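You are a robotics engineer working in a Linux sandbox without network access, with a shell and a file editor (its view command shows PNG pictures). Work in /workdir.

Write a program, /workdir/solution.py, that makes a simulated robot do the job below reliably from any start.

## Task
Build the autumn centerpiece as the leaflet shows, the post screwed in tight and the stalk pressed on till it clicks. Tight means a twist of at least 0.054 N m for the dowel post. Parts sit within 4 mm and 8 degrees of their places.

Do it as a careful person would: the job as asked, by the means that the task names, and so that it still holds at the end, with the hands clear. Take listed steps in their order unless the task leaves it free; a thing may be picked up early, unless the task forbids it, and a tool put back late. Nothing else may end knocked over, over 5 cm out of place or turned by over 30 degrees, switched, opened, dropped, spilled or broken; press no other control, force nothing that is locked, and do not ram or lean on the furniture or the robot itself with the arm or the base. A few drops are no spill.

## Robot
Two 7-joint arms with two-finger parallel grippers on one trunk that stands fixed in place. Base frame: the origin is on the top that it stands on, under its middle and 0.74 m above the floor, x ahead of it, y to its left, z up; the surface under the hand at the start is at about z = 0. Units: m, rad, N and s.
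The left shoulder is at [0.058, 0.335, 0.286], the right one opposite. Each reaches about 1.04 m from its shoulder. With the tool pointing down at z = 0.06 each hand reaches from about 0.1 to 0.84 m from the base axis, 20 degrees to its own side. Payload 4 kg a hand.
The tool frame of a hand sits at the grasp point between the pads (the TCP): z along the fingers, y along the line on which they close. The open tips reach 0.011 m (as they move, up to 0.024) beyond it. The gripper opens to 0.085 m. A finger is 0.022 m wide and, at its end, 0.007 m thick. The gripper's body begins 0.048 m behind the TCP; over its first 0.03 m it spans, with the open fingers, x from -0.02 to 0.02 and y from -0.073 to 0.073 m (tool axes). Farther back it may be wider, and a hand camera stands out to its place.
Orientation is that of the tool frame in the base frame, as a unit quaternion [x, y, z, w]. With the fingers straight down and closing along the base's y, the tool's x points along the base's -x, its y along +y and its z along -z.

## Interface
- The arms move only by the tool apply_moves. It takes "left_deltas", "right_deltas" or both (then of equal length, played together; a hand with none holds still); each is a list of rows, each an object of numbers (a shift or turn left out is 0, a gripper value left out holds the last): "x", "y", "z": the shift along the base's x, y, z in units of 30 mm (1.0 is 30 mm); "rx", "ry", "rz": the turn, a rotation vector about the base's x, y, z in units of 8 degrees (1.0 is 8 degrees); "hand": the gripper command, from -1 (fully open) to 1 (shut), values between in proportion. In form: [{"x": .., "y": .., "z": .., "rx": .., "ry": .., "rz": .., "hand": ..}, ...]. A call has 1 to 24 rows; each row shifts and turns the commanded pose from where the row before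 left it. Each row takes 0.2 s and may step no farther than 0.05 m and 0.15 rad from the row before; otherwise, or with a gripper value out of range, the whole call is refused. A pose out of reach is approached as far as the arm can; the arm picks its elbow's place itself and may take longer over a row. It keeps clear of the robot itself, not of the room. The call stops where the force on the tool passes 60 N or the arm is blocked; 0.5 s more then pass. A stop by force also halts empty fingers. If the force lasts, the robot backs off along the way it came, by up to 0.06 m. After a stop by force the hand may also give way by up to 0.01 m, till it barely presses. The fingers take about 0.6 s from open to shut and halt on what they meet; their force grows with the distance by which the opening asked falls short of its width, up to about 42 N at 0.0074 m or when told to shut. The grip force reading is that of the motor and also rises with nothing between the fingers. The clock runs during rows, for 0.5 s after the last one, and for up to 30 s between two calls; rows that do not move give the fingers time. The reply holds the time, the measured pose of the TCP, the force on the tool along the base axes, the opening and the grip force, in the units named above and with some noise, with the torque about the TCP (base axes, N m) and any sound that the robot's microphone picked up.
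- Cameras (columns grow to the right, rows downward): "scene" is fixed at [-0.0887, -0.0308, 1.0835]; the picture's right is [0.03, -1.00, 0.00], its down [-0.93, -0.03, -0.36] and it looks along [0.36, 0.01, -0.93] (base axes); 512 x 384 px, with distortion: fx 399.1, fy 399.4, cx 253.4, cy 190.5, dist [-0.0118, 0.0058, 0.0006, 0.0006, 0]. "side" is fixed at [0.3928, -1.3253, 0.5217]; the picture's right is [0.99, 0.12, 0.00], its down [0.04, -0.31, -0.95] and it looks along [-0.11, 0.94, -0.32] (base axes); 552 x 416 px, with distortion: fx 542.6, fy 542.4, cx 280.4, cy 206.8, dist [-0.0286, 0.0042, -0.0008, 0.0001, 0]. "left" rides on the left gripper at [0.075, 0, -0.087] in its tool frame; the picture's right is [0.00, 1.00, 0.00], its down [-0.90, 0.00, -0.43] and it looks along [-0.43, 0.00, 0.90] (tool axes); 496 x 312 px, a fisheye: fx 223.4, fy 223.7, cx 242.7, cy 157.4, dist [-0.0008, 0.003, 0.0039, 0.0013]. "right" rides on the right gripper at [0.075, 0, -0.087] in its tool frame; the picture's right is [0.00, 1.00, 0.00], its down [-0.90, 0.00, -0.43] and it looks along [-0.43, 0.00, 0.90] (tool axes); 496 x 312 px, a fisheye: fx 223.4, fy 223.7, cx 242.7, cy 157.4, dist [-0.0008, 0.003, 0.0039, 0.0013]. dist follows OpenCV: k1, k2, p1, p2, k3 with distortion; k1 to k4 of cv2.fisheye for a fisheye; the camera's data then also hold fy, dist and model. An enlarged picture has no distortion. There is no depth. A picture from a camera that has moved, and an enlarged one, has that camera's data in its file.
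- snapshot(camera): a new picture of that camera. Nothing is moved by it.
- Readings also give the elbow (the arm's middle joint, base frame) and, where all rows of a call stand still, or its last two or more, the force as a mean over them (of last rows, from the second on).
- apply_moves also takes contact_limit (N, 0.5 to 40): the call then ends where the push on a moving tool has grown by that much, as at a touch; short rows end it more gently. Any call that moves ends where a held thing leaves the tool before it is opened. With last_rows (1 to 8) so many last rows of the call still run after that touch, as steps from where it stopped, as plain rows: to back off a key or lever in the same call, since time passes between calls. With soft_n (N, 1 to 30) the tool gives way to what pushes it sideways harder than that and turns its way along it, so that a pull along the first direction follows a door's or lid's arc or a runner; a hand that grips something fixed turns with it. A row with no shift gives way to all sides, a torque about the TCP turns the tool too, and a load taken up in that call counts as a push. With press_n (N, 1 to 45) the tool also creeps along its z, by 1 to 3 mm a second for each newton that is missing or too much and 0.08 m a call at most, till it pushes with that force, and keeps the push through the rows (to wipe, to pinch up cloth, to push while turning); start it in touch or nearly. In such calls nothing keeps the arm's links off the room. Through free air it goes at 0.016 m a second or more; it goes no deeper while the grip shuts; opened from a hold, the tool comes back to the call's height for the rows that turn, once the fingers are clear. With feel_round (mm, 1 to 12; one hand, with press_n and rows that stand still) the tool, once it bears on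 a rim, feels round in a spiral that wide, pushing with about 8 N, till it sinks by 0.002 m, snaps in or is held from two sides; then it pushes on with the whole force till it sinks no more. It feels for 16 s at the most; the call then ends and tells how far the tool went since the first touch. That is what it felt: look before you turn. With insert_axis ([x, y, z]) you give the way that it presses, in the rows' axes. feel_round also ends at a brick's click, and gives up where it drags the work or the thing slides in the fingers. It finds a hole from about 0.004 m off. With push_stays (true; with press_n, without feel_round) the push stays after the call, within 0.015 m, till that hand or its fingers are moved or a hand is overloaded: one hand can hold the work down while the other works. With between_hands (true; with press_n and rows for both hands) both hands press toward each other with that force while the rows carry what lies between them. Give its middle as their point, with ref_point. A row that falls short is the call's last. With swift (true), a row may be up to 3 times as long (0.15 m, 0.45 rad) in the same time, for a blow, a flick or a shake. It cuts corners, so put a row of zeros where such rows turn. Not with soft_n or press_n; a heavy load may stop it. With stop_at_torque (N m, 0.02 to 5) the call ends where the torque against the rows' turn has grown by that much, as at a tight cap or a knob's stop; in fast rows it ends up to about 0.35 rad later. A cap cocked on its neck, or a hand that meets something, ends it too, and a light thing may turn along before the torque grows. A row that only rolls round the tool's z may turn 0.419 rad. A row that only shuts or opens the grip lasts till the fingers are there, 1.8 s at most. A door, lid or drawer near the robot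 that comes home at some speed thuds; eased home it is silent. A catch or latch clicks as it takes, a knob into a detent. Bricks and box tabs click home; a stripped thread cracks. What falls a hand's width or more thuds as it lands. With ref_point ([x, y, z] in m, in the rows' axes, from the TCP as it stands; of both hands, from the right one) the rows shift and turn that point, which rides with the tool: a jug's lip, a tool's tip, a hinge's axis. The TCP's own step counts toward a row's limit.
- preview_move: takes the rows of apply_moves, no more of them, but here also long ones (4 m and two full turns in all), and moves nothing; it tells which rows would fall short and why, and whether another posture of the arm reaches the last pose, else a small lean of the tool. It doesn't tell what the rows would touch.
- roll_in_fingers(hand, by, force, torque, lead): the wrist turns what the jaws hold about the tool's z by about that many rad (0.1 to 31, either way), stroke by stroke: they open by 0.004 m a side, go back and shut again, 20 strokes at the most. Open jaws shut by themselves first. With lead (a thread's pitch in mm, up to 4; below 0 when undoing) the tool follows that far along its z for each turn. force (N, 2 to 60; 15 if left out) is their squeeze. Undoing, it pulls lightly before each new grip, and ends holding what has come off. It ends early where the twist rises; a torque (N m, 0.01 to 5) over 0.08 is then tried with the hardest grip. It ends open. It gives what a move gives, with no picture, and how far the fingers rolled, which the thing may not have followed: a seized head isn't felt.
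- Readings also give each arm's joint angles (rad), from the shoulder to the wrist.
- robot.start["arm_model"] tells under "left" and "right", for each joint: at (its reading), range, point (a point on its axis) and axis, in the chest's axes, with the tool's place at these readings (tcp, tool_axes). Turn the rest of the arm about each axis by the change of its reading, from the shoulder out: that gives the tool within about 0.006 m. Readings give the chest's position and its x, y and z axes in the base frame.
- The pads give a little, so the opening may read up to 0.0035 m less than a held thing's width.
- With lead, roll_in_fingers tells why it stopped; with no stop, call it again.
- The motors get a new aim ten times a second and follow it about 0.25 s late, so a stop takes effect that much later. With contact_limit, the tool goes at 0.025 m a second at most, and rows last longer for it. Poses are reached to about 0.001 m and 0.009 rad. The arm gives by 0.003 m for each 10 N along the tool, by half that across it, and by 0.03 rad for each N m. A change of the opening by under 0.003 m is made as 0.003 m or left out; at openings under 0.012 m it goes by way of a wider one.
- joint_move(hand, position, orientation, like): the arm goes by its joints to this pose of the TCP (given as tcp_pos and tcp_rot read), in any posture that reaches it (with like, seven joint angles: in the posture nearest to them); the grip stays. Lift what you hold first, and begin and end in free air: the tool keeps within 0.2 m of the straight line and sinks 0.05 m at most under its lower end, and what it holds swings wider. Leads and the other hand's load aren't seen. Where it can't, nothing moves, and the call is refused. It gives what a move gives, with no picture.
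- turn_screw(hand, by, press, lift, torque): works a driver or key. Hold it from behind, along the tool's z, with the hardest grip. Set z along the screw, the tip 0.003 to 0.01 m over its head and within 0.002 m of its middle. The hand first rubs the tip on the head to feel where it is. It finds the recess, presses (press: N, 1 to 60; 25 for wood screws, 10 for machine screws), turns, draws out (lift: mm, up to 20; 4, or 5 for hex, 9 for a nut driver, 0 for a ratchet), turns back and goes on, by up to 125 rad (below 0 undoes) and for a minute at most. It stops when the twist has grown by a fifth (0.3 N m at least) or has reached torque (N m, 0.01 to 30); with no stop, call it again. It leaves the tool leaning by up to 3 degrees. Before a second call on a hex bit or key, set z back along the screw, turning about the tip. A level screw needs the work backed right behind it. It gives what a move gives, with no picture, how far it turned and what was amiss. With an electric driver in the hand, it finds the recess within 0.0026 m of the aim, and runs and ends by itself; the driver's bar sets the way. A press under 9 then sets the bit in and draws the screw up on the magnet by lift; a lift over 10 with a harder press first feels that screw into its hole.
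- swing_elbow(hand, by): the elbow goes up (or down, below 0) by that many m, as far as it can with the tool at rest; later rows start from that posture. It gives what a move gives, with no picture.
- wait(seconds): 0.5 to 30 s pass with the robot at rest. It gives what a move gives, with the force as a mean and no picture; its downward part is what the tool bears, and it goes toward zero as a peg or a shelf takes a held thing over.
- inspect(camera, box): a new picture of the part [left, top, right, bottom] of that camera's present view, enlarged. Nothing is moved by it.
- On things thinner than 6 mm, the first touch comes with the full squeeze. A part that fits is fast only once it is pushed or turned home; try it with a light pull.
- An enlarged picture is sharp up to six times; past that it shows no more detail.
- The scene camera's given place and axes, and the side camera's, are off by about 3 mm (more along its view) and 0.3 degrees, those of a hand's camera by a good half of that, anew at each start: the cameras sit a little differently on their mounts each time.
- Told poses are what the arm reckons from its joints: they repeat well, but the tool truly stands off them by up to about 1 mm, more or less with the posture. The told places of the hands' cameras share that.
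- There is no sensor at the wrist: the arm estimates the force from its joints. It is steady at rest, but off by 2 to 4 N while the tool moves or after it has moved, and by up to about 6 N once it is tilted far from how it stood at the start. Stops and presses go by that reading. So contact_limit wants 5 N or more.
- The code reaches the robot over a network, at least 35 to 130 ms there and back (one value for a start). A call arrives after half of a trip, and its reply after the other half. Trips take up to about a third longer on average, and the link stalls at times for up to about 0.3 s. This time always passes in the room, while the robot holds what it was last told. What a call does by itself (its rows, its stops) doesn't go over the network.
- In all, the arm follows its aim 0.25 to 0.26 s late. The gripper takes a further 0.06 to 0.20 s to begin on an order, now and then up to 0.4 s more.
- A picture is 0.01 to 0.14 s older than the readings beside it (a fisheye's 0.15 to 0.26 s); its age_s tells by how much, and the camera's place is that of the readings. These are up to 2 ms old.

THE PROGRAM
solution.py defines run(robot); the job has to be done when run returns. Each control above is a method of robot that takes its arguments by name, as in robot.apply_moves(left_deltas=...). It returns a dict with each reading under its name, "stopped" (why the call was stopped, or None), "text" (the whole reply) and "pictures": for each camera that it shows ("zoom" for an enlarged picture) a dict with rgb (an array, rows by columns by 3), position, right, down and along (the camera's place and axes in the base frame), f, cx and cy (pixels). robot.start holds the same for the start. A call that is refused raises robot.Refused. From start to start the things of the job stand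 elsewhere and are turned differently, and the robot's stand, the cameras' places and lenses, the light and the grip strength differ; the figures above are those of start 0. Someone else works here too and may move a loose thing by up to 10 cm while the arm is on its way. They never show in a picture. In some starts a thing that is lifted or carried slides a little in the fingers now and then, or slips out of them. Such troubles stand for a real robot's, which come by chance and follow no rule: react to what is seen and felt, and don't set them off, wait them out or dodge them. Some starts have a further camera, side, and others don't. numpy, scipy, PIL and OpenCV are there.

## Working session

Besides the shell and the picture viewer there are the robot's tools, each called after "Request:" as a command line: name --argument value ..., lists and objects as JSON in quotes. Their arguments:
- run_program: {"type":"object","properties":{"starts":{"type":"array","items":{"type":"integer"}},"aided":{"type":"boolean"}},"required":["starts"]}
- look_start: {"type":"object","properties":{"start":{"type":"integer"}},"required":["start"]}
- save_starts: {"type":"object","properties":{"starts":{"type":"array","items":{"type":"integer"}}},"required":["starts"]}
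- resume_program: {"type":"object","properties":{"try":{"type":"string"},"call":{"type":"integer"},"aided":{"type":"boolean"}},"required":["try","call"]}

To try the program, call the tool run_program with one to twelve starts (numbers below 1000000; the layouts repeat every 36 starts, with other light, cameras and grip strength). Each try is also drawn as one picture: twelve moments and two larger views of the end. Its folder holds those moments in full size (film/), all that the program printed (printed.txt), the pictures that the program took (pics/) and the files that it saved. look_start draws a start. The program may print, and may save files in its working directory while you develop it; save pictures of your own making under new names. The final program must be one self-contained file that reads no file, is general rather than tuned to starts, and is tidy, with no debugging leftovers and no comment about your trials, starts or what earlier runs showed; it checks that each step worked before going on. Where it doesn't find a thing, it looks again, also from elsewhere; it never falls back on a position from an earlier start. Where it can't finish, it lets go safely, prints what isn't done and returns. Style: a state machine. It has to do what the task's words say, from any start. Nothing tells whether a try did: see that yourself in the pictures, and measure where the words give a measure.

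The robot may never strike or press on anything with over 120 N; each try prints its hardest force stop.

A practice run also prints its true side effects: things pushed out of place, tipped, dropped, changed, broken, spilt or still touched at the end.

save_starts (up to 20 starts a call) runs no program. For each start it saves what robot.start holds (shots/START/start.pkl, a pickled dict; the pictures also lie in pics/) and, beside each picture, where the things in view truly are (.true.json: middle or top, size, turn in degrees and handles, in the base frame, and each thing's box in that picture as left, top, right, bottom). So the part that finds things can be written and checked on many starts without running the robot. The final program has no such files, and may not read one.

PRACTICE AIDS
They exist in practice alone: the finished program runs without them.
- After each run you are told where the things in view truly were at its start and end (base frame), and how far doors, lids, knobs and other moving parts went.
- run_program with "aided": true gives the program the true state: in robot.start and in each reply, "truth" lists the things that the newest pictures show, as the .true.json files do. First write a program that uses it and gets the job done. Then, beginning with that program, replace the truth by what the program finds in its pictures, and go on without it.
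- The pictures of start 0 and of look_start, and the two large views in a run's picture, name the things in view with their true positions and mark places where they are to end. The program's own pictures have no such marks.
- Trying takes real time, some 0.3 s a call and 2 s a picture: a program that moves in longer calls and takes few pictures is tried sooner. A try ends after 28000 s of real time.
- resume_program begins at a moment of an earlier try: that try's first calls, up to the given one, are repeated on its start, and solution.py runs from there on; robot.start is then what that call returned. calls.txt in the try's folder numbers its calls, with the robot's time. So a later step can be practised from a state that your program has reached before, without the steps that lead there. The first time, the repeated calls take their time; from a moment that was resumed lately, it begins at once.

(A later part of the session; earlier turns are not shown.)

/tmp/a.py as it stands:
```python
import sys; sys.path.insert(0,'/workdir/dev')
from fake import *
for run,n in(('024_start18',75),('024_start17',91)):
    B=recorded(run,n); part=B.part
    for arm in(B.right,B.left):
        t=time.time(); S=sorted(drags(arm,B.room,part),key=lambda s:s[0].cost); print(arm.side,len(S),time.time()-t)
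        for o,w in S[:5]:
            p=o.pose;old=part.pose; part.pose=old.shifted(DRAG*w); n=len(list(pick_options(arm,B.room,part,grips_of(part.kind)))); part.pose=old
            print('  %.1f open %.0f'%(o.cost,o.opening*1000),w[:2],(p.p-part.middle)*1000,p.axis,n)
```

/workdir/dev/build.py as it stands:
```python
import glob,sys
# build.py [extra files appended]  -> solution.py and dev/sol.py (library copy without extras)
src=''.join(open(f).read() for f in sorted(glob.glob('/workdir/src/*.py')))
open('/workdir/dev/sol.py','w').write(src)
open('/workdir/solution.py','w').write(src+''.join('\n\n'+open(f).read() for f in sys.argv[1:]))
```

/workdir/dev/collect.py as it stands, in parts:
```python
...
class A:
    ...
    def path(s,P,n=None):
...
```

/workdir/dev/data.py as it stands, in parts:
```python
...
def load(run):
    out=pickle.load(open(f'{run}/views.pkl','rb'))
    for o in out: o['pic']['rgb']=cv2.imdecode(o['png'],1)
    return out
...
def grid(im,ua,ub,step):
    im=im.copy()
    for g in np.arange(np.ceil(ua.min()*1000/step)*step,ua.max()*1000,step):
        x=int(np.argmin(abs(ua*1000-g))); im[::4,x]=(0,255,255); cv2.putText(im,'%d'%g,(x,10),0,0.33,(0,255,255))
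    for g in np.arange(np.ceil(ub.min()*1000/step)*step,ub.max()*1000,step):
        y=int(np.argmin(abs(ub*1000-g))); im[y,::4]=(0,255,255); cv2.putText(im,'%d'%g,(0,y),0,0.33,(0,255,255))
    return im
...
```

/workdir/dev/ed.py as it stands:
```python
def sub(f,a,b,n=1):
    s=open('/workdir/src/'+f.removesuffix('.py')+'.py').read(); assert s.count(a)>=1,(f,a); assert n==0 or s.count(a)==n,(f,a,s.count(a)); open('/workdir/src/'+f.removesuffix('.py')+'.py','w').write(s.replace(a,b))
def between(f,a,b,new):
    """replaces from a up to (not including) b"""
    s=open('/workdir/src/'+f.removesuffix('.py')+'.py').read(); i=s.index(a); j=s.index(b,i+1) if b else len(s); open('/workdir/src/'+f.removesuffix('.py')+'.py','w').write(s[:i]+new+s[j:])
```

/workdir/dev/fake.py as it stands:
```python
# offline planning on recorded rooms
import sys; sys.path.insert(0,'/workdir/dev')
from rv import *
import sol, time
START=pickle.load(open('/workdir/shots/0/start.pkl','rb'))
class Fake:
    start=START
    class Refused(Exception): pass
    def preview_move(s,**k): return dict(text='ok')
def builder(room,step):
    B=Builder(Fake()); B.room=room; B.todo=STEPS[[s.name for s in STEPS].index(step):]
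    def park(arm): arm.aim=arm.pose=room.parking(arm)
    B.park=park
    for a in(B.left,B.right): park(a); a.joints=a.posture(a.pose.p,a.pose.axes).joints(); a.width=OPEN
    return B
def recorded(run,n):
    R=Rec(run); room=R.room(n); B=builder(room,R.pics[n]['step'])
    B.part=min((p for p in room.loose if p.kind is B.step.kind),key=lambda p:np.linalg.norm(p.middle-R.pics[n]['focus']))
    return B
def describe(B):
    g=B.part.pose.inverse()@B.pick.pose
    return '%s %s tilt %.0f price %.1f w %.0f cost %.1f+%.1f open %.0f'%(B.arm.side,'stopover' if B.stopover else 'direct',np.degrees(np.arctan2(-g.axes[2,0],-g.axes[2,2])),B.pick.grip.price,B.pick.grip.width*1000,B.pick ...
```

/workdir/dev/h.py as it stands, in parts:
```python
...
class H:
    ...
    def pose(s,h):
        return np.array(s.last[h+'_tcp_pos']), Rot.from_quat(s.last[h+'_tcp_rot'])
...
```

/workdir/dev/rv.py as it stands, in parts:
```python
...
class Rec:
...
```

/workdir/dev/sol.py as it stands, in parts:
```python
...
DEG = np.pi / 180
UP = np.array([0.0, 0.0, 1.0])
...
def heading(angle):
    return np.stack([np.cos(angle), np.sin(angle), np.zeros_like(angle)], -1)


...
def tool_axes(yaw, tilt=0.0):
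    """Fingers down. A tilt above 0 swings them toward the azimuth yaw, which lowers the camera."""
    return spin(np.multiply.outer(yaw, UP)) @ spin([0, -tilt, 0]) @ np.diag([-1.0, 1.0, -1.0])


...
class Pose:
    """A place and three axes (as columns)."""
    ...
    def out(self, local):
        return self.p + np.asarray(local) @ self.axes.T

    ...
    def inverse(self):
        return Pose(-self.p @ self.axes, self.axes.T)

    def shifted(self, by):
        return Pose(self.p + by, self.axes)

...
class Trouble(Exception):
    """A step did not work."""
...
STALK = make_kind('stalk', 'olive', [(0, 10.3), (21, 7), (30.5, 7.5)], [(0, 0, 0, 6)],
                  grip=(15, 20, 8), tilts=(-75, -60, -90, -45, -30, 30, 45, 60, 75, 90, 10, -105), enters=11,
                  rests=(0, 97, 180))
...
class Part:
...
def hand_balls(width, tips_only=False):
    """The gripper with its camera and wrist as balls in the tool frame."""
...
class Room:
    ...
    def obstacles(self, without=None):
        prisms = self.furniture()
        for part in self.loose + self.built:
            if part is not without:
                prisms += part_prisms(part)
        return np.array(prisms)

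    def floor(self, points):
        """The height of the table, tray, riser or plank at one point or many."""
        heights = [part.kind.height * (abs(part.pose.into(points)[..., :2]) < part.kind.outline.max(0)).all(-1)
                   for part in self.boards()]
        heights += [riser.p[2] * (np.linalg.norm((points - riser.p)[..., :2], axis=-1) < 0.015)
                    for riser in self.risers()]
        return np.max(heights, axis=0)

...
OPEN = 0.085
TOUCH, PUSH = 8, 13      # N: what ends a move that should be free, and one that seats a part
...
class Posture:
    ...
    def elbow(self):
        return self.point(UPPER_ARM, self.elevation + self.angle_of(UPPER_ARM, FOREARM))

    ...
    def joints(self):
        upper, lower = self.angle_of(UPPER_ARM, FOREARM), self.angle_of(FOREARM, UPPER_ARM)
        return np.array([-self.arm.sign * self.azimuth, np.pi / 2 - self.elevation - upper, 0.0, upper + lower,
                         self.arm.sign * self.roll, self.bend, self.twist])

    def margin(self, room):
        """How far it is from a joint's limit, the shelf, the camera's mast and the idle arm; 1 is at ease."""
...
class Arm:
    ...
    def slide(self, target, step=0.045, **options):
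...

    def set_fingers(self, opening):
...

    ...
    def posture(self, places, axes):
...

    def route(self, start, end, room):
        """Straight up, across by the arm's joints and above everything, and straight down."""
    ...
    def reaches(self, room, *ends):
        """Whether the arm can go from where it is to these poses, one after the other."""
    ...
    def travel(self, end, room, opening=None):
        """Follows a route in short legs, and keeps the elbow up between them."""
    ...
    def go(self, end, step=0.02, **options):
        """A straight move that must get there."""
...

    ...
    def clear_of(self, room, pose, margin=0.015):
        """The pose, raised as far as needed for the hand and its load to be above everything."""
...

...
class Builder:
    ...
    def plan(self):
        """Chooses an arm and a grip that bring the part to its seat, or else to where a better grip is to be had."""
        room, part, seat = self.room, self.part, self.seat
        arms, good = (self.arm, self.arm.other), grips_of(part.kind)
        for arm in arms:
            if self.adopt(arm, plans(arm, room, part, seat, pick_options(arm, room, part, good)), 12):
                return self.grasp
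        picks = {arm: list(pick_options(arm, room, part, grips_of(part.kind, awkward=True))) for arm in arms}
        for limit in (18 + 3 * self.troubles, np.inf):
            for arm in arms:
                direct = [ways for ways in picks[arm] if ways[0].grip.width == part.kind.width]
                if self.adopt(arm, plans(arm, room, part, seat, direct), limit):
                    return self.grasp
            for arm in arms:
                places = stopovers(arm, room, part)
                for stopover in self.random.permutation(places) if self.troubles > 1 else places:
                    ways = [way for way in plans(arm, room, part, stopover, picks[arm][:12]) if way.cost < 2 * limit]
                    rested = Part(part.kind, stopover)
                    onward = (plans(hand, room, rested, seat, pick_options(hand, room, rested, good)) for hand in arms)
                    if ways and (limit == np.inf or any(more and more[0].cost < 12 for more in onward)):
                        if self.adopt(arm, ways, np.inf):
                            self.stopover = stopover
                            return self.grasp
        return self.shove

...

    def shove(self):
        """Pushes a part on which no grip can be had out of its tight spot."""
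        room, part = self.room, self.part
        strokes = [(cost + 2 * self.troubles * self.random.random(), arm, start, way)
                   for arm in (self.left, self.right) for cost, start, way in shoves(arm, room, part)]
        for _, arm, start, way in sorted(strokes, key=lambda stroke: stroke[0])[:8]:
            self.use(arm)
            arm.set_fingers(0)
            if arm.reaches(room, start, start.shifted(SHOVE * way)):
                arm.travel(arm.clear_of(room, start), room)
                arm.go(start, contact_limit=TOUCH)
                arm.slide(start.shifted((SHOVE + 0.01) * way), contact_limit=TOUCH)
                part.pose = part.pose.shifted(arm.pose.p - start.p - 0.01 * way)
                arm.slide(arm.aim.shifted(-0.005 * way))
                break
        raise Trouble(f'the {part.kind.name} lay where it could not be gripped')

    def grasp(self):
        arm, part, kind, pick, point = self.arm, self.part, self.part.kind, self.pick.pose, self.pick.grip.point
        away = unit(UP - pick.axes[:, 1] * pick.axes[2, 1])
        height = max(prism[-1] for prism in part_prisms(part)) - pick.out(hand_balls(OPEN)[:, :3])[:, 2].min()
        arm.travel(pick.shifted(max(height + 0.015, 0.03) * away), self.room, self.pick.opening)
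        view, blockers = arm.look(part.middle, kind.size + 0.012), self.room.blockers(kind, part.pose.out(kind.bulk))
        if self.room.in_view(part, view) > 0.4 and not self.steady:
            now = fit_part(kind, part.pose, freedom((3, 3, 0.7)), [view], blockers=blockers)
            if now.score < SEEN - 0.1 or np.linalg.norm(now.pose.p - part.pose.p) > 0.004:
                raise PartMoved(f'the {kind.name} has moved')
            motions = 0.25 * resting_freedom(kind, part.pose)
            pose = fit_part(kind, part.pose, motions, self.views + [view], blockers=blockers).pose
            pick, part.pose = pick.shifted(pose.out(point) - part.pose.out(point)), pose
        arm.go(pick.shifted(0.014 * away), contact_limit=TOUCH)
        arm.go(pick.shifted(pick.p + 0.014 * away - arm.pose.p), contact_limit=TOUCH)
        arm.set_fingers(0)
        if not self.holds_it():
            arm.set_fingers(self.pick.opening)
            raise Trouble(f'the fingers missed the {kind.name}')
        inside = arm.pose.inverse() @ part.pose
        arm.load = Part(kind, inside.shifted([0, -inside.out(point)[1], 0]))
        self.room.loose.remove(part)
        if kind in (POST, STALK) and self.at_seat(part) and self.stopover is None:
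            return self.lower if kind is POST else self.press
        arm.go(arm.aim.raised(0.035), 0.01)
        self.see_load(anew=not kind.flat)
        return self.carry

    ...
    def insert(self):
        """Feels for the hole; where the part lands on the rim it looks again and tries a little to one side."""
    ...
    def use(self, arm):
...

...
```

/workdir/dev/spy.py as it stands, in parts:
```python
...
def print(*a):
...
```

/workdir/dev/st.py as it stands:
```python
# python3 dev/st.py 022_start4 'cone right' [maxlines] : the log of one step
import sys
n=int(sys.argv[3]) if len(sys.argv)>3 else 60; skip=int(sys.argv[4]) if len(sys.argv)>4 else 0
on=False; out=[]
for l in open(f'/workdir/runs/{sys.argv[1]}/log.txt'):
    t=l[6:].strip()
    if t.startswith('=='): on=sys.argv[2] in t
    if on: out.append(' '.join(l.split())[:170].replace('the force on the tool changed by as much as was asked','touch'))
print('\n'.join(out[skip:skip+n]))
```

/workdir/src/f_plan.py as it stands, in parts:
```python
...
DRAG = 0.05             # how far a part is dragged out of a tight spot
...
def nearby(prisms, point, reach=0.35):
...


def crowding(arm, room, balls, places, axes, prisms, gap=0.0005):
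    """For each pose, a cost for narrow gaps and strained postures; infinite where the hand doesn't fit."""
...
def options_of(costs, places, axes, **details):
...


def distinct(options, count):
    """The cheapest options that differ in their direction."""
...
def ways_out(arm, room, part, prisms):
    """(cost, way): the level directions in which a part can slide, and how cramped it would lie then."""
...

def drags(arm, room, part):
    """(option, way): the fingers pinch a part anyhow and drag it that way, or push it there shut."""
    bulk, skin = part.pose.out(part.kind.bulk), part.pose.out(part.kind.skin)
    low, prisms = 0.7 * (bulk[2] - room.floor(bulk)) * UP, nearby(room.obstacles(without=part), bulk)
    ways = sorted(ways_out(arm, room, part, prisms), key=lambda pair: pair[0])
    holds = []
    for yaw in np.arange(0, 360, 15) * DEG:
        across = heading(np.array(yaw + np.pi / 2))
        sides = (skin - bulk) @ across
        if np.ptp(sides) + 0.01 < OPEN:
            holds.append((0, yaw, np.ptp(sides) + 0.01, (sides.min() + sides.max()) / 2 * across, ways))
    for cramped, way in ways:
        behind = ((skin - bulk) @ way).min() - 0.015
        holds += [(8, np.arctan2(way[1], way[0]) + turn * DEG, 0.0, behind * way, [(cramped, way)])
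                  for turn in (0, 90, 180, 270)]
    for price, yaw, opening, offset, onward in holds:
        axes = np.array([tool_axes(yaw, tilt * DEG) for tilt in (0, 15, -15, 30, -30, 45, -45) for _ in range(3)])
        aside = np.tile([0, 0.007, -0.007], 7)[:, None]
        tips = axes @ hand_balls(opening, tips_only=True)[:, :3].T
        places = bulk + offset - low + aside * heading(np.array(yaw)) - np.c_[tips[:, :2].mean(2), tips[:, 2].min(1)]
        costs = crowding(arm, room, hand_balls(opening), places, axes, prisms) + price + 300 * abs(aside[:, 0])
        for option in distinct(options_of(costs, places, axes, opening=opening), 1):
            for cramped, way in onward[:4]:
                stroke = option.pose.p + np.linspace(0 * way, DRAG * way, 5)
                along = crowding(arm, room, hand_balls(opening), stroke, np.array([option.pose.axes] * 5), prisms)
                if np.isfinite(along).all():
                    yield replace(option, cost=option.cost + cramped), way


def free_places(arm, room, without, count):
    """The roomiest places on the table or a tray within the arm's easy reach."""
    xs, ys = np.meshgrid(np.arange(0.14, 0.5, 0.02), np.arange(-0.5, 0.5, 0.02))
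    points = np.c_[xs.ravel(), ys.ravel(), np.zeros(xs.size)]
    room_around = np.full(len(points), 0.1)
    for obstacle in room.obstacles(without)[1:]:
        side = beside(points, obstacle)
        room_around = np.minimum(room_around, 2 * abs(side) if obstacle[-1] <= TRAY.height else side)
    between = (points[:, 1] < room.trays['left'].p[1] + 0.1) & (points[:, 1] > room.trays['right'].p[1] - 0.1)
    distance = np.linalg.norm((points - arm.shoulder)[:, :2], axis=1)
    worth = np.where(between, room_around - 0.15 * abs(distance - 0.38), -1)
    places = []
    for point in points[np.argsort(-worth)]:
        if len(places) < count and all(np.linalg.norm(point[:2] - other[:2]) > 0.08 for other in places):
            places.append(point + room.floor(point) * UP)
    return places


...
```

```bash
cd /workdir && python3 - <<'E'
import sys; sys.path.insert(0,'dev')
from ed import *
between('f_plan',"def drags(","def free_places(",'''def drags(arm, room, part):
    """(option, way): the fingers pinch a part anyhow and drag it that way, or push it there shut."""
    bulk, prisms = part.pose.out(part.kind.bulk), nearby(room.obstacles(without=part), part.middle)
    skin, ways = part.pose.out(part.kind.skin) - bulk, sorted(ways_out(arm, room, part, prisms), key=lambda way: way[0])
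    low = np.r_[bulk[:2], room.floor(bulk) + max(0.3 * (bulk[2] - room.floor(bulk)), 0.0015)]
    holds = []
    for yaw in np.arange(0, 360, 15) * DEG:
        across = np.cross(UP, heading(yaw))
        first, last = np.sort(skin @ across)[[0, -1]]
        if last - first + 0.01 < OPEN:
            holds.append((0, yaw, last - first + 0.01, low + (first + last) / 2 * across, ways[:4]))
    for cramped, way in ways:
        holds += [(8, np.arctan2(way[1], way[0]) + turn, 0.0, low + ((skin @ way).min() - 0.015) * way, [(cramped, way)])
                  for turn in np.arange(4) * np.pi / 2]
    tilts, asides = (grid.ravel() for grid in np.meshgrid(np.arange(-45, 60, 15) * DEG, (0, 0.007, -0.007)))
    for price, yaw, opening, point, onward in holds:
        axes, balls = np.array([tool_axes(yaw, tilt) for tilt in tilts]), hand_balls(opening)
        tips = axes @ hand_balls(max(opening - 0.012, 0), tips_only=True)[:, :3].T
        places = point + np.outer(asides, heading(yaw)) - np.c_[tips[:, :2].mean(2), tips[:, 2].min(1)]
        costs = crowding(arm, room, balls, places, axes, prisms) + price + 300 * abs(asides)
        for start in distinct(options_of(costs, places, axes, opening=opening), 1):
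            for cramped, way in onward:
                stroke = start.pose.p + np.linspace(0 * way, DRAG * way, 5)
                if np.isfinite(crowding(arm, room, balls, stroke, np.array([start.pose.axes] * 5), prisms)).all():
                    yield replace(start, cost=start.cost + cramped), way


''')
between('g_job',"    def shove(","    def grasp(",'''    def drag(self):
        """Gets a part on which no grip can be had out of its tight spot."""
        room, part = self.room, self.part
        strokes = [(start.cost + 2 * self.troubles * self.random.random(), arm, start, way)
                   for arm in (self.left, self.right) for start, way in drags(arm, room, part)]
        for _, arm, start, way in sorted(strokes, key=lambda stroke: stroke[0])[:8]:
            self.use(arm)
            arm.set_fingers(start.opening)
            if arm.reaches(room, start.pose):
                arm.travel(arm.clear_of(room, start.pose), room)
                arm.go(start.pose, contact_limit=TOUCH)
                arm.set_fingers(0)
                arm.slide(start.pose.shifted(DRAG * way + 0.001 * UP), contact_limit=PUSH)
                arm.set_fingers(start.opening)
                part.pose = part.pose.shifted(arm.pose.p - start.pose.p)
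                break
        raise Trouble(f'the {part.kind.name} lay where it could not be gripped')

''')
sub('g_job',"return self.shove","return self.drag")
sub('../dev/spy',"'shove'","'drag'",2)
E
python3 dev/build.py; python3 /tmp/a.py | head -12; python3 dev/st.py 024_start12 'small leaf' 75
```

```text
right 21 0.844571590423584
  27.1 open 45 [0.94 0.34] [ 4.51 -5.53 19.73] [-0.18  0.18 -0.97] 8
  27.8 open 42 [0.77 0.64] [ 5.89 -1.67 20.07] [-0.25  0.07 -0.97] 8
  27.8 open 42 [0.5  0.87] [ 5.89 -1.67 20.07] [-0.25  0.07 -0.97] 8
  28.0 open 45 [1. 0.] [ 4.51 -5.53 19.73] [-0.18  0.18 -0.97] 8
  28.9 open 44 [0.94 0.34] [ 5.51 -0.33 19.86] [-0.26  0.   -0.97] 8
left 0 0.38262295722961426
right 21 1.2028334140777588
  22.2 open 58 [ 0.17 -0.98] [ -0.37 -18.33   8.49] [ 0.    0.71 -0.71] 21
  22.3 open 58 [ 0.17 -0.98] [ -0.37 -18.33   8.49] [ 0.    0.71 -0.71] 21
  22.5 open 58 [-0.17 -0.98] [ -0.37 -18.33   8.49] [ 0.    0.71 -0.71] 15
  22.6 open 58 [-0.17 -0.98] [ -0.37 -18.33   8.49] [ 0.    0.71 -0.71] 15
354 == small leaf at post #156 real 692
372 locate small leaf pics [43, 44] 1.30(1.29)+0.94 err [ 0.8 -0.6 -0.6] tilt 0/0
372 plan right tilt -22 price 0.3 w 40 cost 3.3+2.7 open 56 drop 12 #168
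390 load d[0.2 0.0 0.2] 0.9deg small leaf pics [47] 0.92(0.92)+0.48 err [-0.3 -0.6 -1.7] tilt 1/2
402 guide post pics [48, 49] 0.78(0.75)+0.50 err [-1.0 -0.3 -0.6] tilt 0/0
402 load d[-3.1 -0.1 -1.4] 6.6deg small leaf pics [50] 0.51(0.51)+0.69 err [ -1.0 -0.7 -10.9] tilt 6/1
406 load d[ 2.9 0.0 -9.7] 7.0deg small leaf pics [51] 0.85(0.85)+0.61 err [ 0.8 -0.3 -1.2] tilt 7/8
406 guide post pics [48, 49, 51] 0.78(0.75)+0.50 err [-1.0 -0.2 -0.7] tilt 0/0
406 !!! insert: the small leaf has turned in the fingers
406 recover #191
415 guide post pics [52, 53] 0.80(0.76)+0.50 err [-1.0 -0.2 -0.1] tilt 0/0
415 load d[0.0 0.0 0.2] 0.2deg small leaf pics [54] 0.91(0.91)+0.69 err [-0.3 -0.4 -1.2] tilt 0/1
419 load d[ 0.0 0.0 -0.1] 0.1deg small leaf pics [55] 0.89(0.89)+0.66 err [-0.3 0.2 -0.8] tilt 0/1
419 guide post pics [52, 53, 55] 0.80(0.76)+0.50 err [-1.0 -0.2 -0.1] tilt 0/0
424 insert foot z 150.1 F [0.2 0.2 0.0] w 39.6 #207
427 apply_moves #208 stopped in row 14 (right hand): touch F [-0.2 -0.6 1.6] z 100.2
427 load d[ 0.0 -0.0 -0.1] 0.2deg small leaf pics [56] 0.84(0.84)+0.46 err [ 0.7 0.1 -0.7] tilt 1/2
427 !!! lower: the small leaf sticks on its way down
427 recover #209
437 guide post pics [57, 58] 0.80(0.75)+0.50 err [-1.3 0.1 -0.3] tilt 0/0
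437 load d[0.0 0.0 0.1] 0.2deg small leaf pics [59] 0.88(0.88)+0.62 err [-0.2 -0.2 -1.0] tilt 0/1
441 load d[-0.0 0.0 -0.1] 0.1deg small leaf pics [60] 0.93(0.93)+0.71 err [ 0.1 0.1 -0.9] tilt 0/1
441 guide post pics [57, 58, 60] 0.79(0.75)+0.50 err [-1.3 0.2 -0.2] tilt 0/0
446 insert foot z 149.3 F [1.1 0.2 0.2] w 39.6 #225
450 apply_moves #226 stopped in row 14 (right hand): touch F [-0.1 -0.2 1.1] z 100.3
450 load d[-0.0 -0.0 -0.1] 0.1deg small leaf pics [61] 0.87(0.87)+0.51 err [ 0.7 -0.7 -0.5] tilt 0/1
450 !!! lower: the small leaf sticks on its way down
450 recover #227
460 guide post pics [62, 63] 0.80(0.77)+0.50 err [-1.2 -0.2 -0.1] tilt 0/0
460 load d[-0.0 0.0 0.1] 0.1deg small leaf pics [64] 0.86(0.86)+0.58 err [ 0.4 -0.6 -1.3] tilt 0/1
464 load d[-0.0 0.0 -0.0] 0.1deg small leaf pics [65] 0.90(0.90)+0.68 err [ 0.7 -0.5 -1.0] tilt 0/1
464 guide post pics [62, 63, 65] 0.80(0.77)+0.50 err [-1.2 -0.2 -0.1] tilt 0/0
469 insert foot z 149.4 F [ 0.7 -0.3 -0.2] w 39.6 #243
472 apply_moves #244 stopped in row 14 (right hand): touch F [ 0.5 -1.8 1.1] z 100.3
472 load d[ 0.0 -0.0 -0.1] 0.2deg small leaf pics [66] 0.82(0.82)+0.48 err [ 0.3 0.2 -0.5] tilt 1/1
472 !!! lower: the small leaf sticks on its way down
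472 recover #245
482 guide post pics [67, 68] 0.81(0.78)+0.50 err [-1.1 -0.1 -0.3] tilt 0/0
482 load d[0.0 0.0 0.1] 0.1deg small leaf pics [69] 0.88(0.88)+0.60 err [ 0.7 0.2 -0.8] tilt 0/1
486 load d[ 0.0 -0.0 -0.1] 0.1deg small leaf pics [70] 0.90(0.90)+0.66 err [-0.2 0.0 -1.0] tilt 0/1
486 guide post pics [67, 68, 70] 0.81(0.78)+0.50 err [-1.1 -0.1 -0.1] tilt 0/0
491 insert foot z 149.7 F [ 0.1 -0.6 -0.8] w 39.6 #261
494 apply_moves #262 stopped in row 14 (right hand): touch F [ 0.5 -1.2 1.1] z 100.0
494 load d[ 0.0 0.0 -0.1] 0.0deg small leaf pics [71] 0.86(0.86)+0.49 err [-0.3 -0.5 -0.7] tilt 0/1
494 !!! lower: the small leaf sticks on its way down
494 recover #263
504 guide post pics [72, 73] 0.77(0.72)+0.50 err [-1.0 0.0 -0.4] tilt 0/0
504 load d[-0.0 0.0 0.2] 0.1deg small leaf pics [74] 0.86(0.86)+0.61 err [-0.1 0.0 -0.9] tilt 0/1
508 load d[ 0.0 -0.0 -0.1] 0.1deg small leaf pics [75] 0.88(0.88)+0.66 err [-0.1 -0.8 -0.8] tilt 0/1
508 guide post pics [72, 73, 75] 0.77(0.73)+0.50 err [-1.0 0.1 -0.3] tilt 0/0
513 insert foot z 149.9 F [ 0.5 -0.7 -0.4] w 39.6 #279
516 apply_moves #280 stopped in row 14 (right hand): touch F [-0.4 -1.1 1.3] z 100.3
516 load d[ 0.0 -0.0 -0.1] 0.1deg small leaf pics [76] 0.83(0.83)+0.46 err [ 0.2 -0.4 -0.4] tilt 0/1
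516 !!! lower: the small leaf sticks on its way down
516 recover #281
526 guide post pics [77, 78] 0.79(0.76)+0.50 err [-1.2 -0.0 -0.5] tilt 0/0
526 load d[0.0 0.0 0.1] 0.1deg small leaf pics [79] 0.86(0.86)+0.60 err [-0.2 0.1 -1.3] tilt 0/1
530 load d[ 0.0 -0.0 -0.1] 0.0deg small leaf pics [80] 0.86(0.86)+0.63 err [ 0.3 -0.5 -0.7] tilt 0/1
530 guide post pics [77, 78, 80] 0.80(0.77)+0.50 err [-1.2 0.0 -0.6] tilt 0/0
535 insert foot z 150.7 F [-0.2 -0.3 0.2] w 39.6 #297
540 apply_moves #299 stopped in row 4 (right hand): touch F [ 0.5 -1.1 2.4] z 100.0
540 lower foot z 90.8 F [ 0.5 -1.1 2.4] w 39.6 #299
543 check small leaf pics [81] 1.16(1.16)+0.75 err [0.4 0.0 0.7] tilt 0/0
```

```bash
cd /workdir && python3 dev/st.py 024_start16 'stalk' 30; echo; python3 dev/st.py 024_start17 'stalk' 24; echo; python3 dev/st.py 024_start3 'stalk' 30; grep -c . runs/024_start16/calls.txt
```

```text
569 == stalk at post #273 real 994
588 locate stalk pics [75, 76] 1.17(1.15)+0.90 at [ 473.1 -425.5 8.4] tilt 95
588 plan right tilt -90 price 2.1 w 15 cost 5.7+4.4 open 30 drop 0 #285
606 load d[ 0.6 0.0 -1.9] 2.8deg stalk pics [79] 1.04(1.04)+0.72 at [ 471.6 -425.9 44.6] tilt 93
628 apply_moves #301 right hand out of reach, approached as far as the arm can: row 9 (row 9: the arm would meet the robot's body; short by 0.014 m and 0.105 rad) F [0.4 
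628 !!! carry: the right arm fell short by 0.023 m
628 recover #301
632 apply_moves #304 right hand out of reach, approached as far as the arm can: row 3 (row 3: the arm would meet the robot's body; short by 0.021 m and 0.0 rad) F [2.1 5.
632 !!! recover: it found no way there; nothing moved
632 recover #304
642 guide post pics [80, 81] 0.70(0.69)+0.50 err [ 0.6 -0.1 0.5] tilt 0/0
642 load d[ 0.3 0.2 -0.4] 0.5deg stalk pics [82] 1.19(1.19)+0.93 at [241.7 123.2 194.4] tilt 0
647 load d[-0.4 0.0 0.3] 0.5deg stalk pics [83] 1.16(1.16)+0.91 at [287.9 38.4 187.8] tilt 0
647 guide post pics [80, 81, 83] 0.75(0.67)+0.50 err [ 0.6 -0.1 0.5] tilt 0/0
652 insert foot z 150.2 F [0.5 9.5 2.5] w 16.8 #321
652 press #321
655 apply_moves #322 stopped in row 8 (right hand): touch heard: snap F [0.5 8.5 3.6] z 168.6

550 == stalk at post #266 real 969
566 locate stalk pics [73, 74] 1.44(1.39)+0.85 at [ 416.4 -499.0 12.7] tilt 118
566 plan right tilt -75 price 2.4 w 15 cost 7.7+4.7 open 30 drop 0 #277
588 load d[-1.0 0.1 0.7] 1.8deg stalk pics [77] 0.83(0.83)+0.35 at [ 415.2 -497.2 47.0] tilt 116
606 apply_moves #293 right hand out of reach, approached as far as the arm can: row 9 (row 9: the arm would meet the robot's body; short by 0.014 m and 0.07 rad) F [ 3.6 
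606 !!! carry: the right arm fell short by 0.022 m
606 recover #293
610 apply_moves #296 right hand out of reach, approached as far as the arm can: row 4 (row 4: the arm would meet the robot's body; short by 0.039 m and 0.0 rad) F [2.9 0.
626 joint_move #297 None
647 guide post pics [78, 79] 0.79(0.77)+0.50 err [ 0.7 0.1 -0.7] tilt 0/0
647 load d[ 0.6 -0.1 0.7] 2.7deg stalk pics [80] 1.17(1.17)+0.94 at [206.9 49.0 193.8] tilt 2
651 load d[-0.1 0.0 0.1] 0.1deg stalk pics [81] 1.16(1.16)+0.92 at [236.1 -34.1 187.8] tilt 0
651 guide post pics [78, 79, 81] 0.80(0.78)+0.50 err [ 0.7 0.1 -0.7] tilt 0/0
657 insert foot z 150.7 F [0.7 1.1 1.4] w 14.8 #315
657 press #315
659 apply_moves #316 stopped in row 9 (right hand): touch heard: snap F [ 1.7 0.6 -1.8] z 173.5

623 == stalk at post #304 real 1086
645 locate stalk pics [79, 80] 1.37(1.35)+0.84 at [ 515.0 -312.2 7.6] tilt 95
645 plan right stopover tilt -169 price 17.1 w 30 cost 29.6+0.4 open 38 drop 0 #317
667 load d[-2.2 5.1 4.1] 14.1deg stalk pics [83] 1.04(1.04)+0.78 at [ 512.5 -309.8 40.9] tilt 82
681 load d[-0.3 0.0 0.2] 0.7deg stalk pics [84] 0.99(0.99)+0.81 at [181.7 59.7 28.9] tilt 98
681 set_down #333
684 apply_moves #335 stopped in row 8 (right hand): touch F [ 1.9 -1.3 0.9] z 36.0
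684 leave #335
687 == stalk at post #337 real 1167
711 locate stalk pics [85, 86] 1.40(1.22)+0.96 at [182.5 64.2 7.2] tilt 94
711 plan left tilt -75 price 2.4 w 15 cost 4.5+4.2 open 37 drop 0 #351
734 load d[-2.8 -1.2 7.6] 4.0deg stalk pics [89] 1.14(1.14)+0.88 at [177.4 64.6 37.4] tilt 91
753 guide post pics [90, 91] 0.91(0.90)+0.50 err [-0.4 -0.9 0.1] tilt 0/0
753 load d[ 1.4 -1.0 -0.9] 3.2deg stalk pics [92] 0.84(0.84)+0.33 at [400.7 -74.6 240.9] tilt 3
758 load d[ 0.5 0.3 -0.7] 0.6deg stalk pics [93] 0.89(0.89)+0.34 at [304.1 -78.8 188.4] tilt 1
758 guide post pics [90, 91, 93] 0.91(0.87)+0.50 err [-0.4 -0.9 0.0] tilt 0/0
763 insert foot z 149.0 F [-0.2 1.9 1.5] w 15.0 #378
763 press #378
767 !!! press: the stalk has slipped
767 recover #380
770 apply_moves #382 stopped in row 3 (left hand): the held thing left the tool F [0.0 2.5 0.2] z 188.7
770 == stalk at post #382 real 1294
789 locate stalk pics [94, 95] 1.17(1.30)+0.96 at [302.1 -80.0 162.1] tilt 0
789 plan right tilt -30 price 3.6 w 15 cost 5.9+2.8 open 37 drop 0 #394
806 press #401
808 apply_moves #402 stopped in row 7 (right hand): touch heard: snap F [ 0.6 -2.9 3.1] z 185.3
700
```

```bash
cd /workdir && sed -n 299,305p runs/024_start16/calls.txt | cut -c1-400; ls runs/024_start16 runs/024_start16/film | head -40; grep -h "out of reach" runs/024_start*/log.txt | cut -c1-260; grep -h preview runs/024_start*/log.txt | cut -c1-170 | sed 's/[0-9.]\+/N/g' | sort | uniq -c | sort -rn | head
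```

```text
299 622.2 s apply_moves
300 623.4 s swing_elbow
301 627.7 s apply_moves
302 629.3 s wait
303 630.4 s apply_moves
304 631.6 s apply_moves
305 633.4 s wait
runs/024_start16:
calls.txt
film
film.png
log.txt
pics
printed.txt
rec.pkl
solution.py

runs/024_start16/film:
00_0s.png
01_26s.png
02_95s.png
03_121s.png
04_251s.png
05_319s.png
06_440s.png
07_549s.png
08_757s.png
09_937s.png
10_1214s.png
11_1296s.png
  628     apply_moves #301  right hand out of reach, approached as far as the arm can: row 9 (row 9: the arm would meet the robot's body; short by 0.014 m and 0.105 rad) F [0.4 7.4 2.4] z 194.7
  632     apply_moves #304  right hand out of reach, approached as far as the arm can: row 3 (row 3: the arm would meet the robot's body; short by 0.021 m and 0.0 rad) F [2.1 5.9 4.3] z 297.9
  606     apply_moves #293  right hand out of reach, approached as far as the arm can: row 9 (row 9: the arm would meet the robot's body; short by 0.014 m and 0.07 rad) F [ 3.6 -0.5  0.1] z 202.8
  610     apply_moves #296  right hand out of reach, approached as far as the arm can: row 4 (row 4: the arm would meet the robot's body; short by 0.039 m and 0.0 rad) F [2.9 0.0 0.4] z 321.2
      4   N     preview: right hand would fall short: row N (row N: the arm would meet the robot's body; short by N m and N rad; another posture of the arm reaches th
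      2   N     preview: right hand would fall short: row N (row N: the arm would meet the robot's body; short by N m and N rad; another posture of the arm reaches t
```

```bash
cd /workdir && cat > /tmp/a.py <<'E'
import sys; sys.path.insert(0,'/workdir/dev')
from fake import *
np.set_printoptions(precision=0,suppress=True,linewidth=200)
for run,n in(('024_start16',79),('024_start17',77)):
    R=Rec(run); room=R.room(n); B=builder(room,R.pics[n]['step']); arm=B.right
    a,b=Pose(*R.pics[n]['tool']),Pose(*R.pics[n+1]['tool']); arm.aim=arm.pose=a; arm.width=0.015; arm.load=Part(STALK,a.inverse()@R[n].load.pose); arm.joints=arm.posture(a.p,a.axes).joints()
    P=arm.route(a,b,room); print(len(P),[len(l) for l in np.array_split(P,(len(P)+13)//14)])
    for i,p in enumerate(P):
        if i%2: continue
        po=arm.posture(p.p,p.axes); print(i,p.p*1000,p.axis*100,'cam',p.out(arm.mount.p)*1000,'wrist',po.point(po.distance,po.elevation)*1000,'elbow',po.elbow()*1000,po.joints()*100,'%.1f'%po.margin(room))
E
python3 /tmp/a.py
```

```text
63 [13, 13, 13, 12, 12]
0 [ 467. -422.   77.] [   6.   -7. -100.] cam [ 398. -376.  155.] wrist [ 448. -400.  385.] elbow [ 275. -371.  645.] [-17.  55.   0. 200.  12.  52. 265.] 0.9
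2 [ 466. -416.   99.] [   5.   -7. -100.] cam [ 398. -368.  179.] wrist [ 450. -393.  408.] elbow [ 259. -365.  655.] [-15.  50.   0. 198.  11.  61. 262.] 1.0
4 [ 461. -397.  162.] [   2.   -8. -100.] cam [ 400. -344.  243.] wrist [ 456. -372.  471.] elbow [ 218. -350.  675.] [ -9.  39.   0. 189.  11.  84. 251.] 1.4
6 [ 454. -374.  168.] [ -3. -10. -99.] cam [ 401. -313.  250.] wrist [ 463. -343.  476.] elbow [ 219. -338.  675.] [ -2.  39.   0. 187.  12.  91. 233.] 2.1
8 [ 446. -352.  169.] [ -7. -12. -99.] cam [ 402. -284.  250.] wrist [ 467. -314.  475.] elbow [ 223. -326.  673.] [  5.  40.   0. 185.  15.  97. 215.] 2.9
10 [ 437. -333.  169.] [-10. -16. -98.] cam [ 402. -257.  248.] wrist [ 469. -284.  473.] elbow [ 227. -314.  671.] [ 12.  41.   0. 184.  17. 102. 197.] 3.6
12 [ 428. -315.  169.] [-13. -20. -97.] cam [ 401. -232.  244.] wrist [ 468. -253.  470.] elbow [ 230. -301.  669.] [ 20.  43.   0. 183.  20. 106. 178.] 4.1
14 [ 419. -298.  169.] [-15. -24. -96.] cam [ 400. -209.  239.] wrist [ 465. -222.  465.] elbow [ 232. -287.  666.] [ 27.  44.   0. 182.  22. 110. 160.] 4.3
16 [ 410. -283.  169.] [-16. -30. -94.] cam [ 399. -188.  232.] wrist [ 460. -192.  460.] elbow [ 234. -272.  663.] [ 34.  46.   0. 182.  25. 114. 141.] 4.5
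18 [ 401. -270.  169.] [-17. -35. -92.] cam [ 397. -169.  225.] wrist [ 453. -161.  454.] elbow [ 235. -257.  660.] [ 42.  48.   0. 181.  28. 118. 123.] 4.7
20 [ 392. -257.  169.] [-16. -41. -90.] cam [ 395. -153.  217.] wrist [ 443. -131.  447.] elbow [ 235. -241.  656.] [ 49.  49.   0. 180.  31. 122. 104.] 4.8
22 [ 384. -245.  169.] [-15. -46. -87.] cam [ 393. -138.  209.] wrist [ 430. -101.  439.] elbow [ 234. -225.  652.] [ 56.  52.   0. 180.  33. 125.  85.] 4.9
24 [ 376. -233.  169.] [-13. -52. -85.] cam [ 392. -124.  202.] wrist [416. -73. 431.] elbow [ 232. -207.  648.] [ 63.  54.   0. 180.  37. 128.  66.] 4.7
26 [ 369. -222.  169.] [-10. -57. -81.] cam [ 390. -112.  195.] wrist [399. -45. 421.] elbow [ 229. -190.  642.] [ 71.  56.   0. 179.  40. 131.  46.] 4.5
28 [ 363. -210.  169.] [ -5. -62. -78.] cam [ 389. -101.  190.] wrist [380. -18. 411.] elbow [ 224. -172.  637.] [ 78.  58.   0. 179.  43. 134.  27.] 4.3
30 [ 356. -199.  169.] [ -1. -67. -75.] cam [387. -90. 186.] wrist [358.   7. 400.] elbow [ 218. -153.  631.] [ 85.  61.   0. 178.  46. 136.   8.] 4.1
32 [ 350. -187.  169.] [  5. -70. -71.] cam [385. -79. 185.] wrist [335.  31. 388.] elbow [ 210. -135.  624.] [ 93.  64.   0. 178.  49. 139. -12.] 3.9
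34 [ 344. -174.  169.] [ 11. -74. -67.] cam [381. -67. 186.] wrist [310.  54. 375.] elbow [ 200. -116.  616.] [100.  67.   0. 178.  52. 142. -32.] 3.8
36 [ 338. -161.  169.] [ 18. -76. -62.] cam [377. -55. 188.] wrist [282.  74. 362.] elbow [189. -98. 608.] [107.  70.   0. 177.  55. 144. -52.] 3.6
38 [ 331. -147.  169.] [ 25. -77. -58.] cam [370. -42. 193.] wrist [254.  92. 348.] elbow [175. -80. 600.] [114.  73.   0. 177.  59. 147. -72.] 3.4
40 [ 324. -133.  169.] [ 33. -78. -53.] cam [360. -28. 200.] wrist [223. 109. 334.] elbow [160. -62. 590.] [122.  76.   0. 176.  62. 149. -92.] 3.2
42 [ 316. -117.  169.] [ 40. -78. -49.] cam [348. -14. 208.] wrist [191. 123. 319.] elbow [143. -46. 580.] [ 129.   80.    0.  175.   65.  152. -112.] 3.1
44 [ 306. -102.  169.] [ 48. -76. -44.] cam [331.   0. 216.] wrist [159. 135. 304.] elbow [124. -30. 569.] [ 136.   83.    0.  174.   68.  155. -133.] 2.6
46 [296. -85. 204.] [ 55. -74. -38.] cam [311.  14. 260.] wrist [125. 144. 323.] elbow [100. -36. 579.] [ 143.   80.    0.  173.   71.  164. -148.] 2.1
48 [283. -68. 204.] [ 63. -71. -33.] cam [287.  27. 268.] wrist [ 90. 150. 306.] elbow [ 79. -23. 568.] [ 151.   84.    0.  172.   74.  166. -169.] 1.7
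50 [269. -51. 204.] [ 69. -66. -28.] cam [259.  38. 276.] wrist [ 54. 155. 290.] elbow [ 56. -12. 556.] [ 158.   87.    0.  171.   76.  169. -189.] 1.5
52 [253. -34. 192.] [ 76. -61. -23.] cam [227.  46. 270.] wrist [ 19. 156. 262.] elbow [ 31.   2. 536.] [ 165.   93.    0.  169.   79.  171. -211.] 1.5
54 [234. -18. 182.] [ 81. -56. -17.] cam [193.  52. 264.] wrist [-18. 155. 235.] elbow [  5.  14. 515.] [ 173.   99.    0.  168.   81.  173. -233.] 1.0
56 [213.  -2. 183.] [ 86. -49. -12.] cam [156.  54. 266.] wrist [-54. 150. 219.] elbow [-23.  17. 502.] [ 180.  103.    0.  166.   84.  176. -253.] 0.7
58 [190.  13. 194.] [ 90. -42.  -6.] cam [119.  52. 274.] wrist [-89. 144. 212.] elbow [-49.  14. 495.] [ 187.  105.    0.  164.   86.  181. -273.] 0.5
60 [178.  19. 199.] [ 92. -39.  -3.] cam [100.  50. 277.] wrist [-107.  139.  209.] elbow [-62.  11. 492.] [ 191.  106.    0.  164.   88.  183. -282.] 0.2
62 [178.  20. 199.] [ 92. -39.  -3.] cam [100.  50. 277.] wrist [-107.  139.  209.] elbow [-62.  11. 492.] [ 191.  106.    0.  164.   88.  183. -282.] 0.2
51 [13, 13, 13, 12]
0 [ 425. -517.   94.] [-30.  61. -73.] cam [ 480. -617.  105.] wrist [ 519. -706.  320.] elbow [ 331. -554.  521.] [-68.  98.   0. 129. -29. 158. -26.] 2.7
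2 [ 425. -517.  155.] [-30.  61. -73.] cam [ 480. -617.  167.] wrist [ 519. -706.  382.] elbow [ 313. -540.  552.] [-68.  89.   0. 126. -29. 169. -29.] 1.9
4 [ 428. -497.  167.] [-36.  58. -73.] cam [ 487. -596.  178.] wrist [ 538. -678.  393.] elbow [ 320. -522.  558.] [-62.  87.   0. 125. -27. 173. -35.] 1.7
6 [ 430. -460.  170.] [-46.  51. -72.] cam [ 496. -553.  180.] wrist [ 573. -619.  393.] elbow [ 339. -490.  559.] [-51.  86.   0. 126. -23. 174. -46.] 1.6
8 [ 430. -424.  170.] [-55.  43. -72.] cam [ 502. -512.  181.] wrist [ 600. -557.  391.] elbow [ 355. -456.  560.] [-39.  86.   0. 127. -19. 176. -56.] 1.5
10 [ 426. -390.  170.] [-63.  33. -71.] cam [ 505. -472.  183.] wrist [ 620. -493.  388.] elbow [ 367. -421.  560.] [-27.  86.   0. 129. -15. 177. -67.] 1.4
12 [ 420. -358.  170.] [-68.  22. -69.] cam [ 505. -434.  186.] wrist [ 632. -426.  384.] elbow [ 374. -385.  560.] [-16.  86.   0. 130. -11. 178. -78.] 1.4
14 [ 412. -328.  189.] [-72.  10. -68.] cam [ 502. -396.  209.] wrist [ 637. -360.  400.] elbow [ 371. -348.  568.] [ -4.  84.   0. 130.  -7. 183. -89.] 1.0
16 [ 403. -300.  191.] [-74.  -2. -67.] cam [ 498. -360.  216.] wrist [ 633. -293.  397.] elbow [ 370. -312.  568.] [  7.  84.   0. 131.  -3. 183. -99.] 1.0
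18 [ 393. -274.  191.] [-74. -15. -65.] cam [ 491. -324.  222.] wrist [ 622. -227.  393.] elbow [ 366. -276.  568.] [  19.   84.    0.  132.    1.  184. -110.] 0.9
20 [ 381. -250.  191.] [-72. -28. -64.] cam [ 483. -288.  228.] wrist [ 604. -164.  387.] elbow [ 358. -241.  567.] [  30.   84.    0.  134.    5.  184. -121.] 0.9
22 [ 369. -227.  191.] [-68. -40. -62.] cam [ 472. -253.  235.] wrist [ 579. -103.  382.] elbow [ 346. -207.  566.] [  42.   84.    0.  135.    9.  185. -131.] 0.9
24 [ 356. -205.  191.] [-62. -51. -60.] cam [ 458. -218.  242.] wrist [546. -46. 376.] elbow [ 330. -174.  565.] [  54.   85.    0.  137.   13.  185. -142.] 0.9
26 [ 342. -184.  191.] [-54. -62. -58.] cam [ 441. -184.  249.] wrist [508.   7. 369.] elbow [ 311. -143.  563.] [  65.   85.    0.  138.   17.  185. -153.] 0.9
28 [ 328. -164.  191.] [-44. -71. -55.] cam [ 422. -151.  256.] wrist [464.  55. 362.] elbow [ 288. -114.  561.] [  77.   86.    0.  140.   21.  185. -164.] 0.9
30 [ 313. -144.  191.] [-33. -78. -53.] cam [ 399. -119.  263.] wrist [415.  98. 355.] elbow [263. -88. 559.] [  88.   87.    0.  141.   26.  185. -176.] 0.9
32 [ 297. -125.  191.] [-21. -84. -51.] cam [373. -88. 269.] wrist [361. 134. 348.] elbow [234. -64. 556.] [ 100.   87.    0.  142.   30.  185. -187.] 0.9
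34 [ 280. -107.  193.] [ -8. -87. -48.] cam [343. -60. 277.] wrist [304. 164. 342.] elbow [202. -44. 555.] [ 111.   88.    0.  143.   34.  185. -199.] 0.9
36 [262. -89. 203.] [  6. -89. -46.] cam [309. -34. 292.] wrist [244. 186. 344.] elbow [167. -31. 557.] [ 123.   87.    0.  144.   38.  187. -210.] 0.7
38 [242. -71. 209.] [ 19. -88. -43.] cam [273. -12. 302.] wrist [182. 202. 341.] elbow [131. -21. 557.] [ 135.   87.    0.  145.   42.  188. -221.] 0.7
40 [221. -54. 209.] [ 33. -86. -40.] cam [234.   6. 305.] wrist [119. 210. 332.] elbow [ 95. -12. 553.] [ 146.   88.    0.  147.   46.  187. -233.] 0.5
42 [198. -39. 209.] [ 46. -81. -37.] cam [192.  20. 307.] wrist [ 56. 211. 323.] elbow [ 57.  -7. 549.] [ 158.   89.    0.  148.   49.  187. -245.] 0.1
44 [172. -24. 207.] [ 58. -74. -34.] cam [149.  29. 306.] wrist [ -7. 205. 312.] elbow [ 19.  -5. 544.] [ 169.   91.    0.  149.   53.  187. -257.] 0.6
46 [145. -11. 202.] [ 69. -66. -31.] cam [106.  32. 301.] wrist [-68. 192. 298.] elbow [-20.  -7. 537.] [ 181.   93.    0.  150.   57.  186. -270.] 0.7
48 [130.  -5. 207.] [ 74. -61. -29.] cam [ 84.  32. 305.] wrist [-98. 183. 298.] elbow [-39. -12. 538.] [ 187.   93.    0.  151.   59.  187. -276.] 0.4
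50 [130.  -5. 207.] [ 74. -61. -29.] cam [ 84.  32. 305.] wrist [-98. 183. 298.] elbow [-39. -12. 538.] [ 187.   93.    0.  151.   59.  187. -276.] 0.4
```

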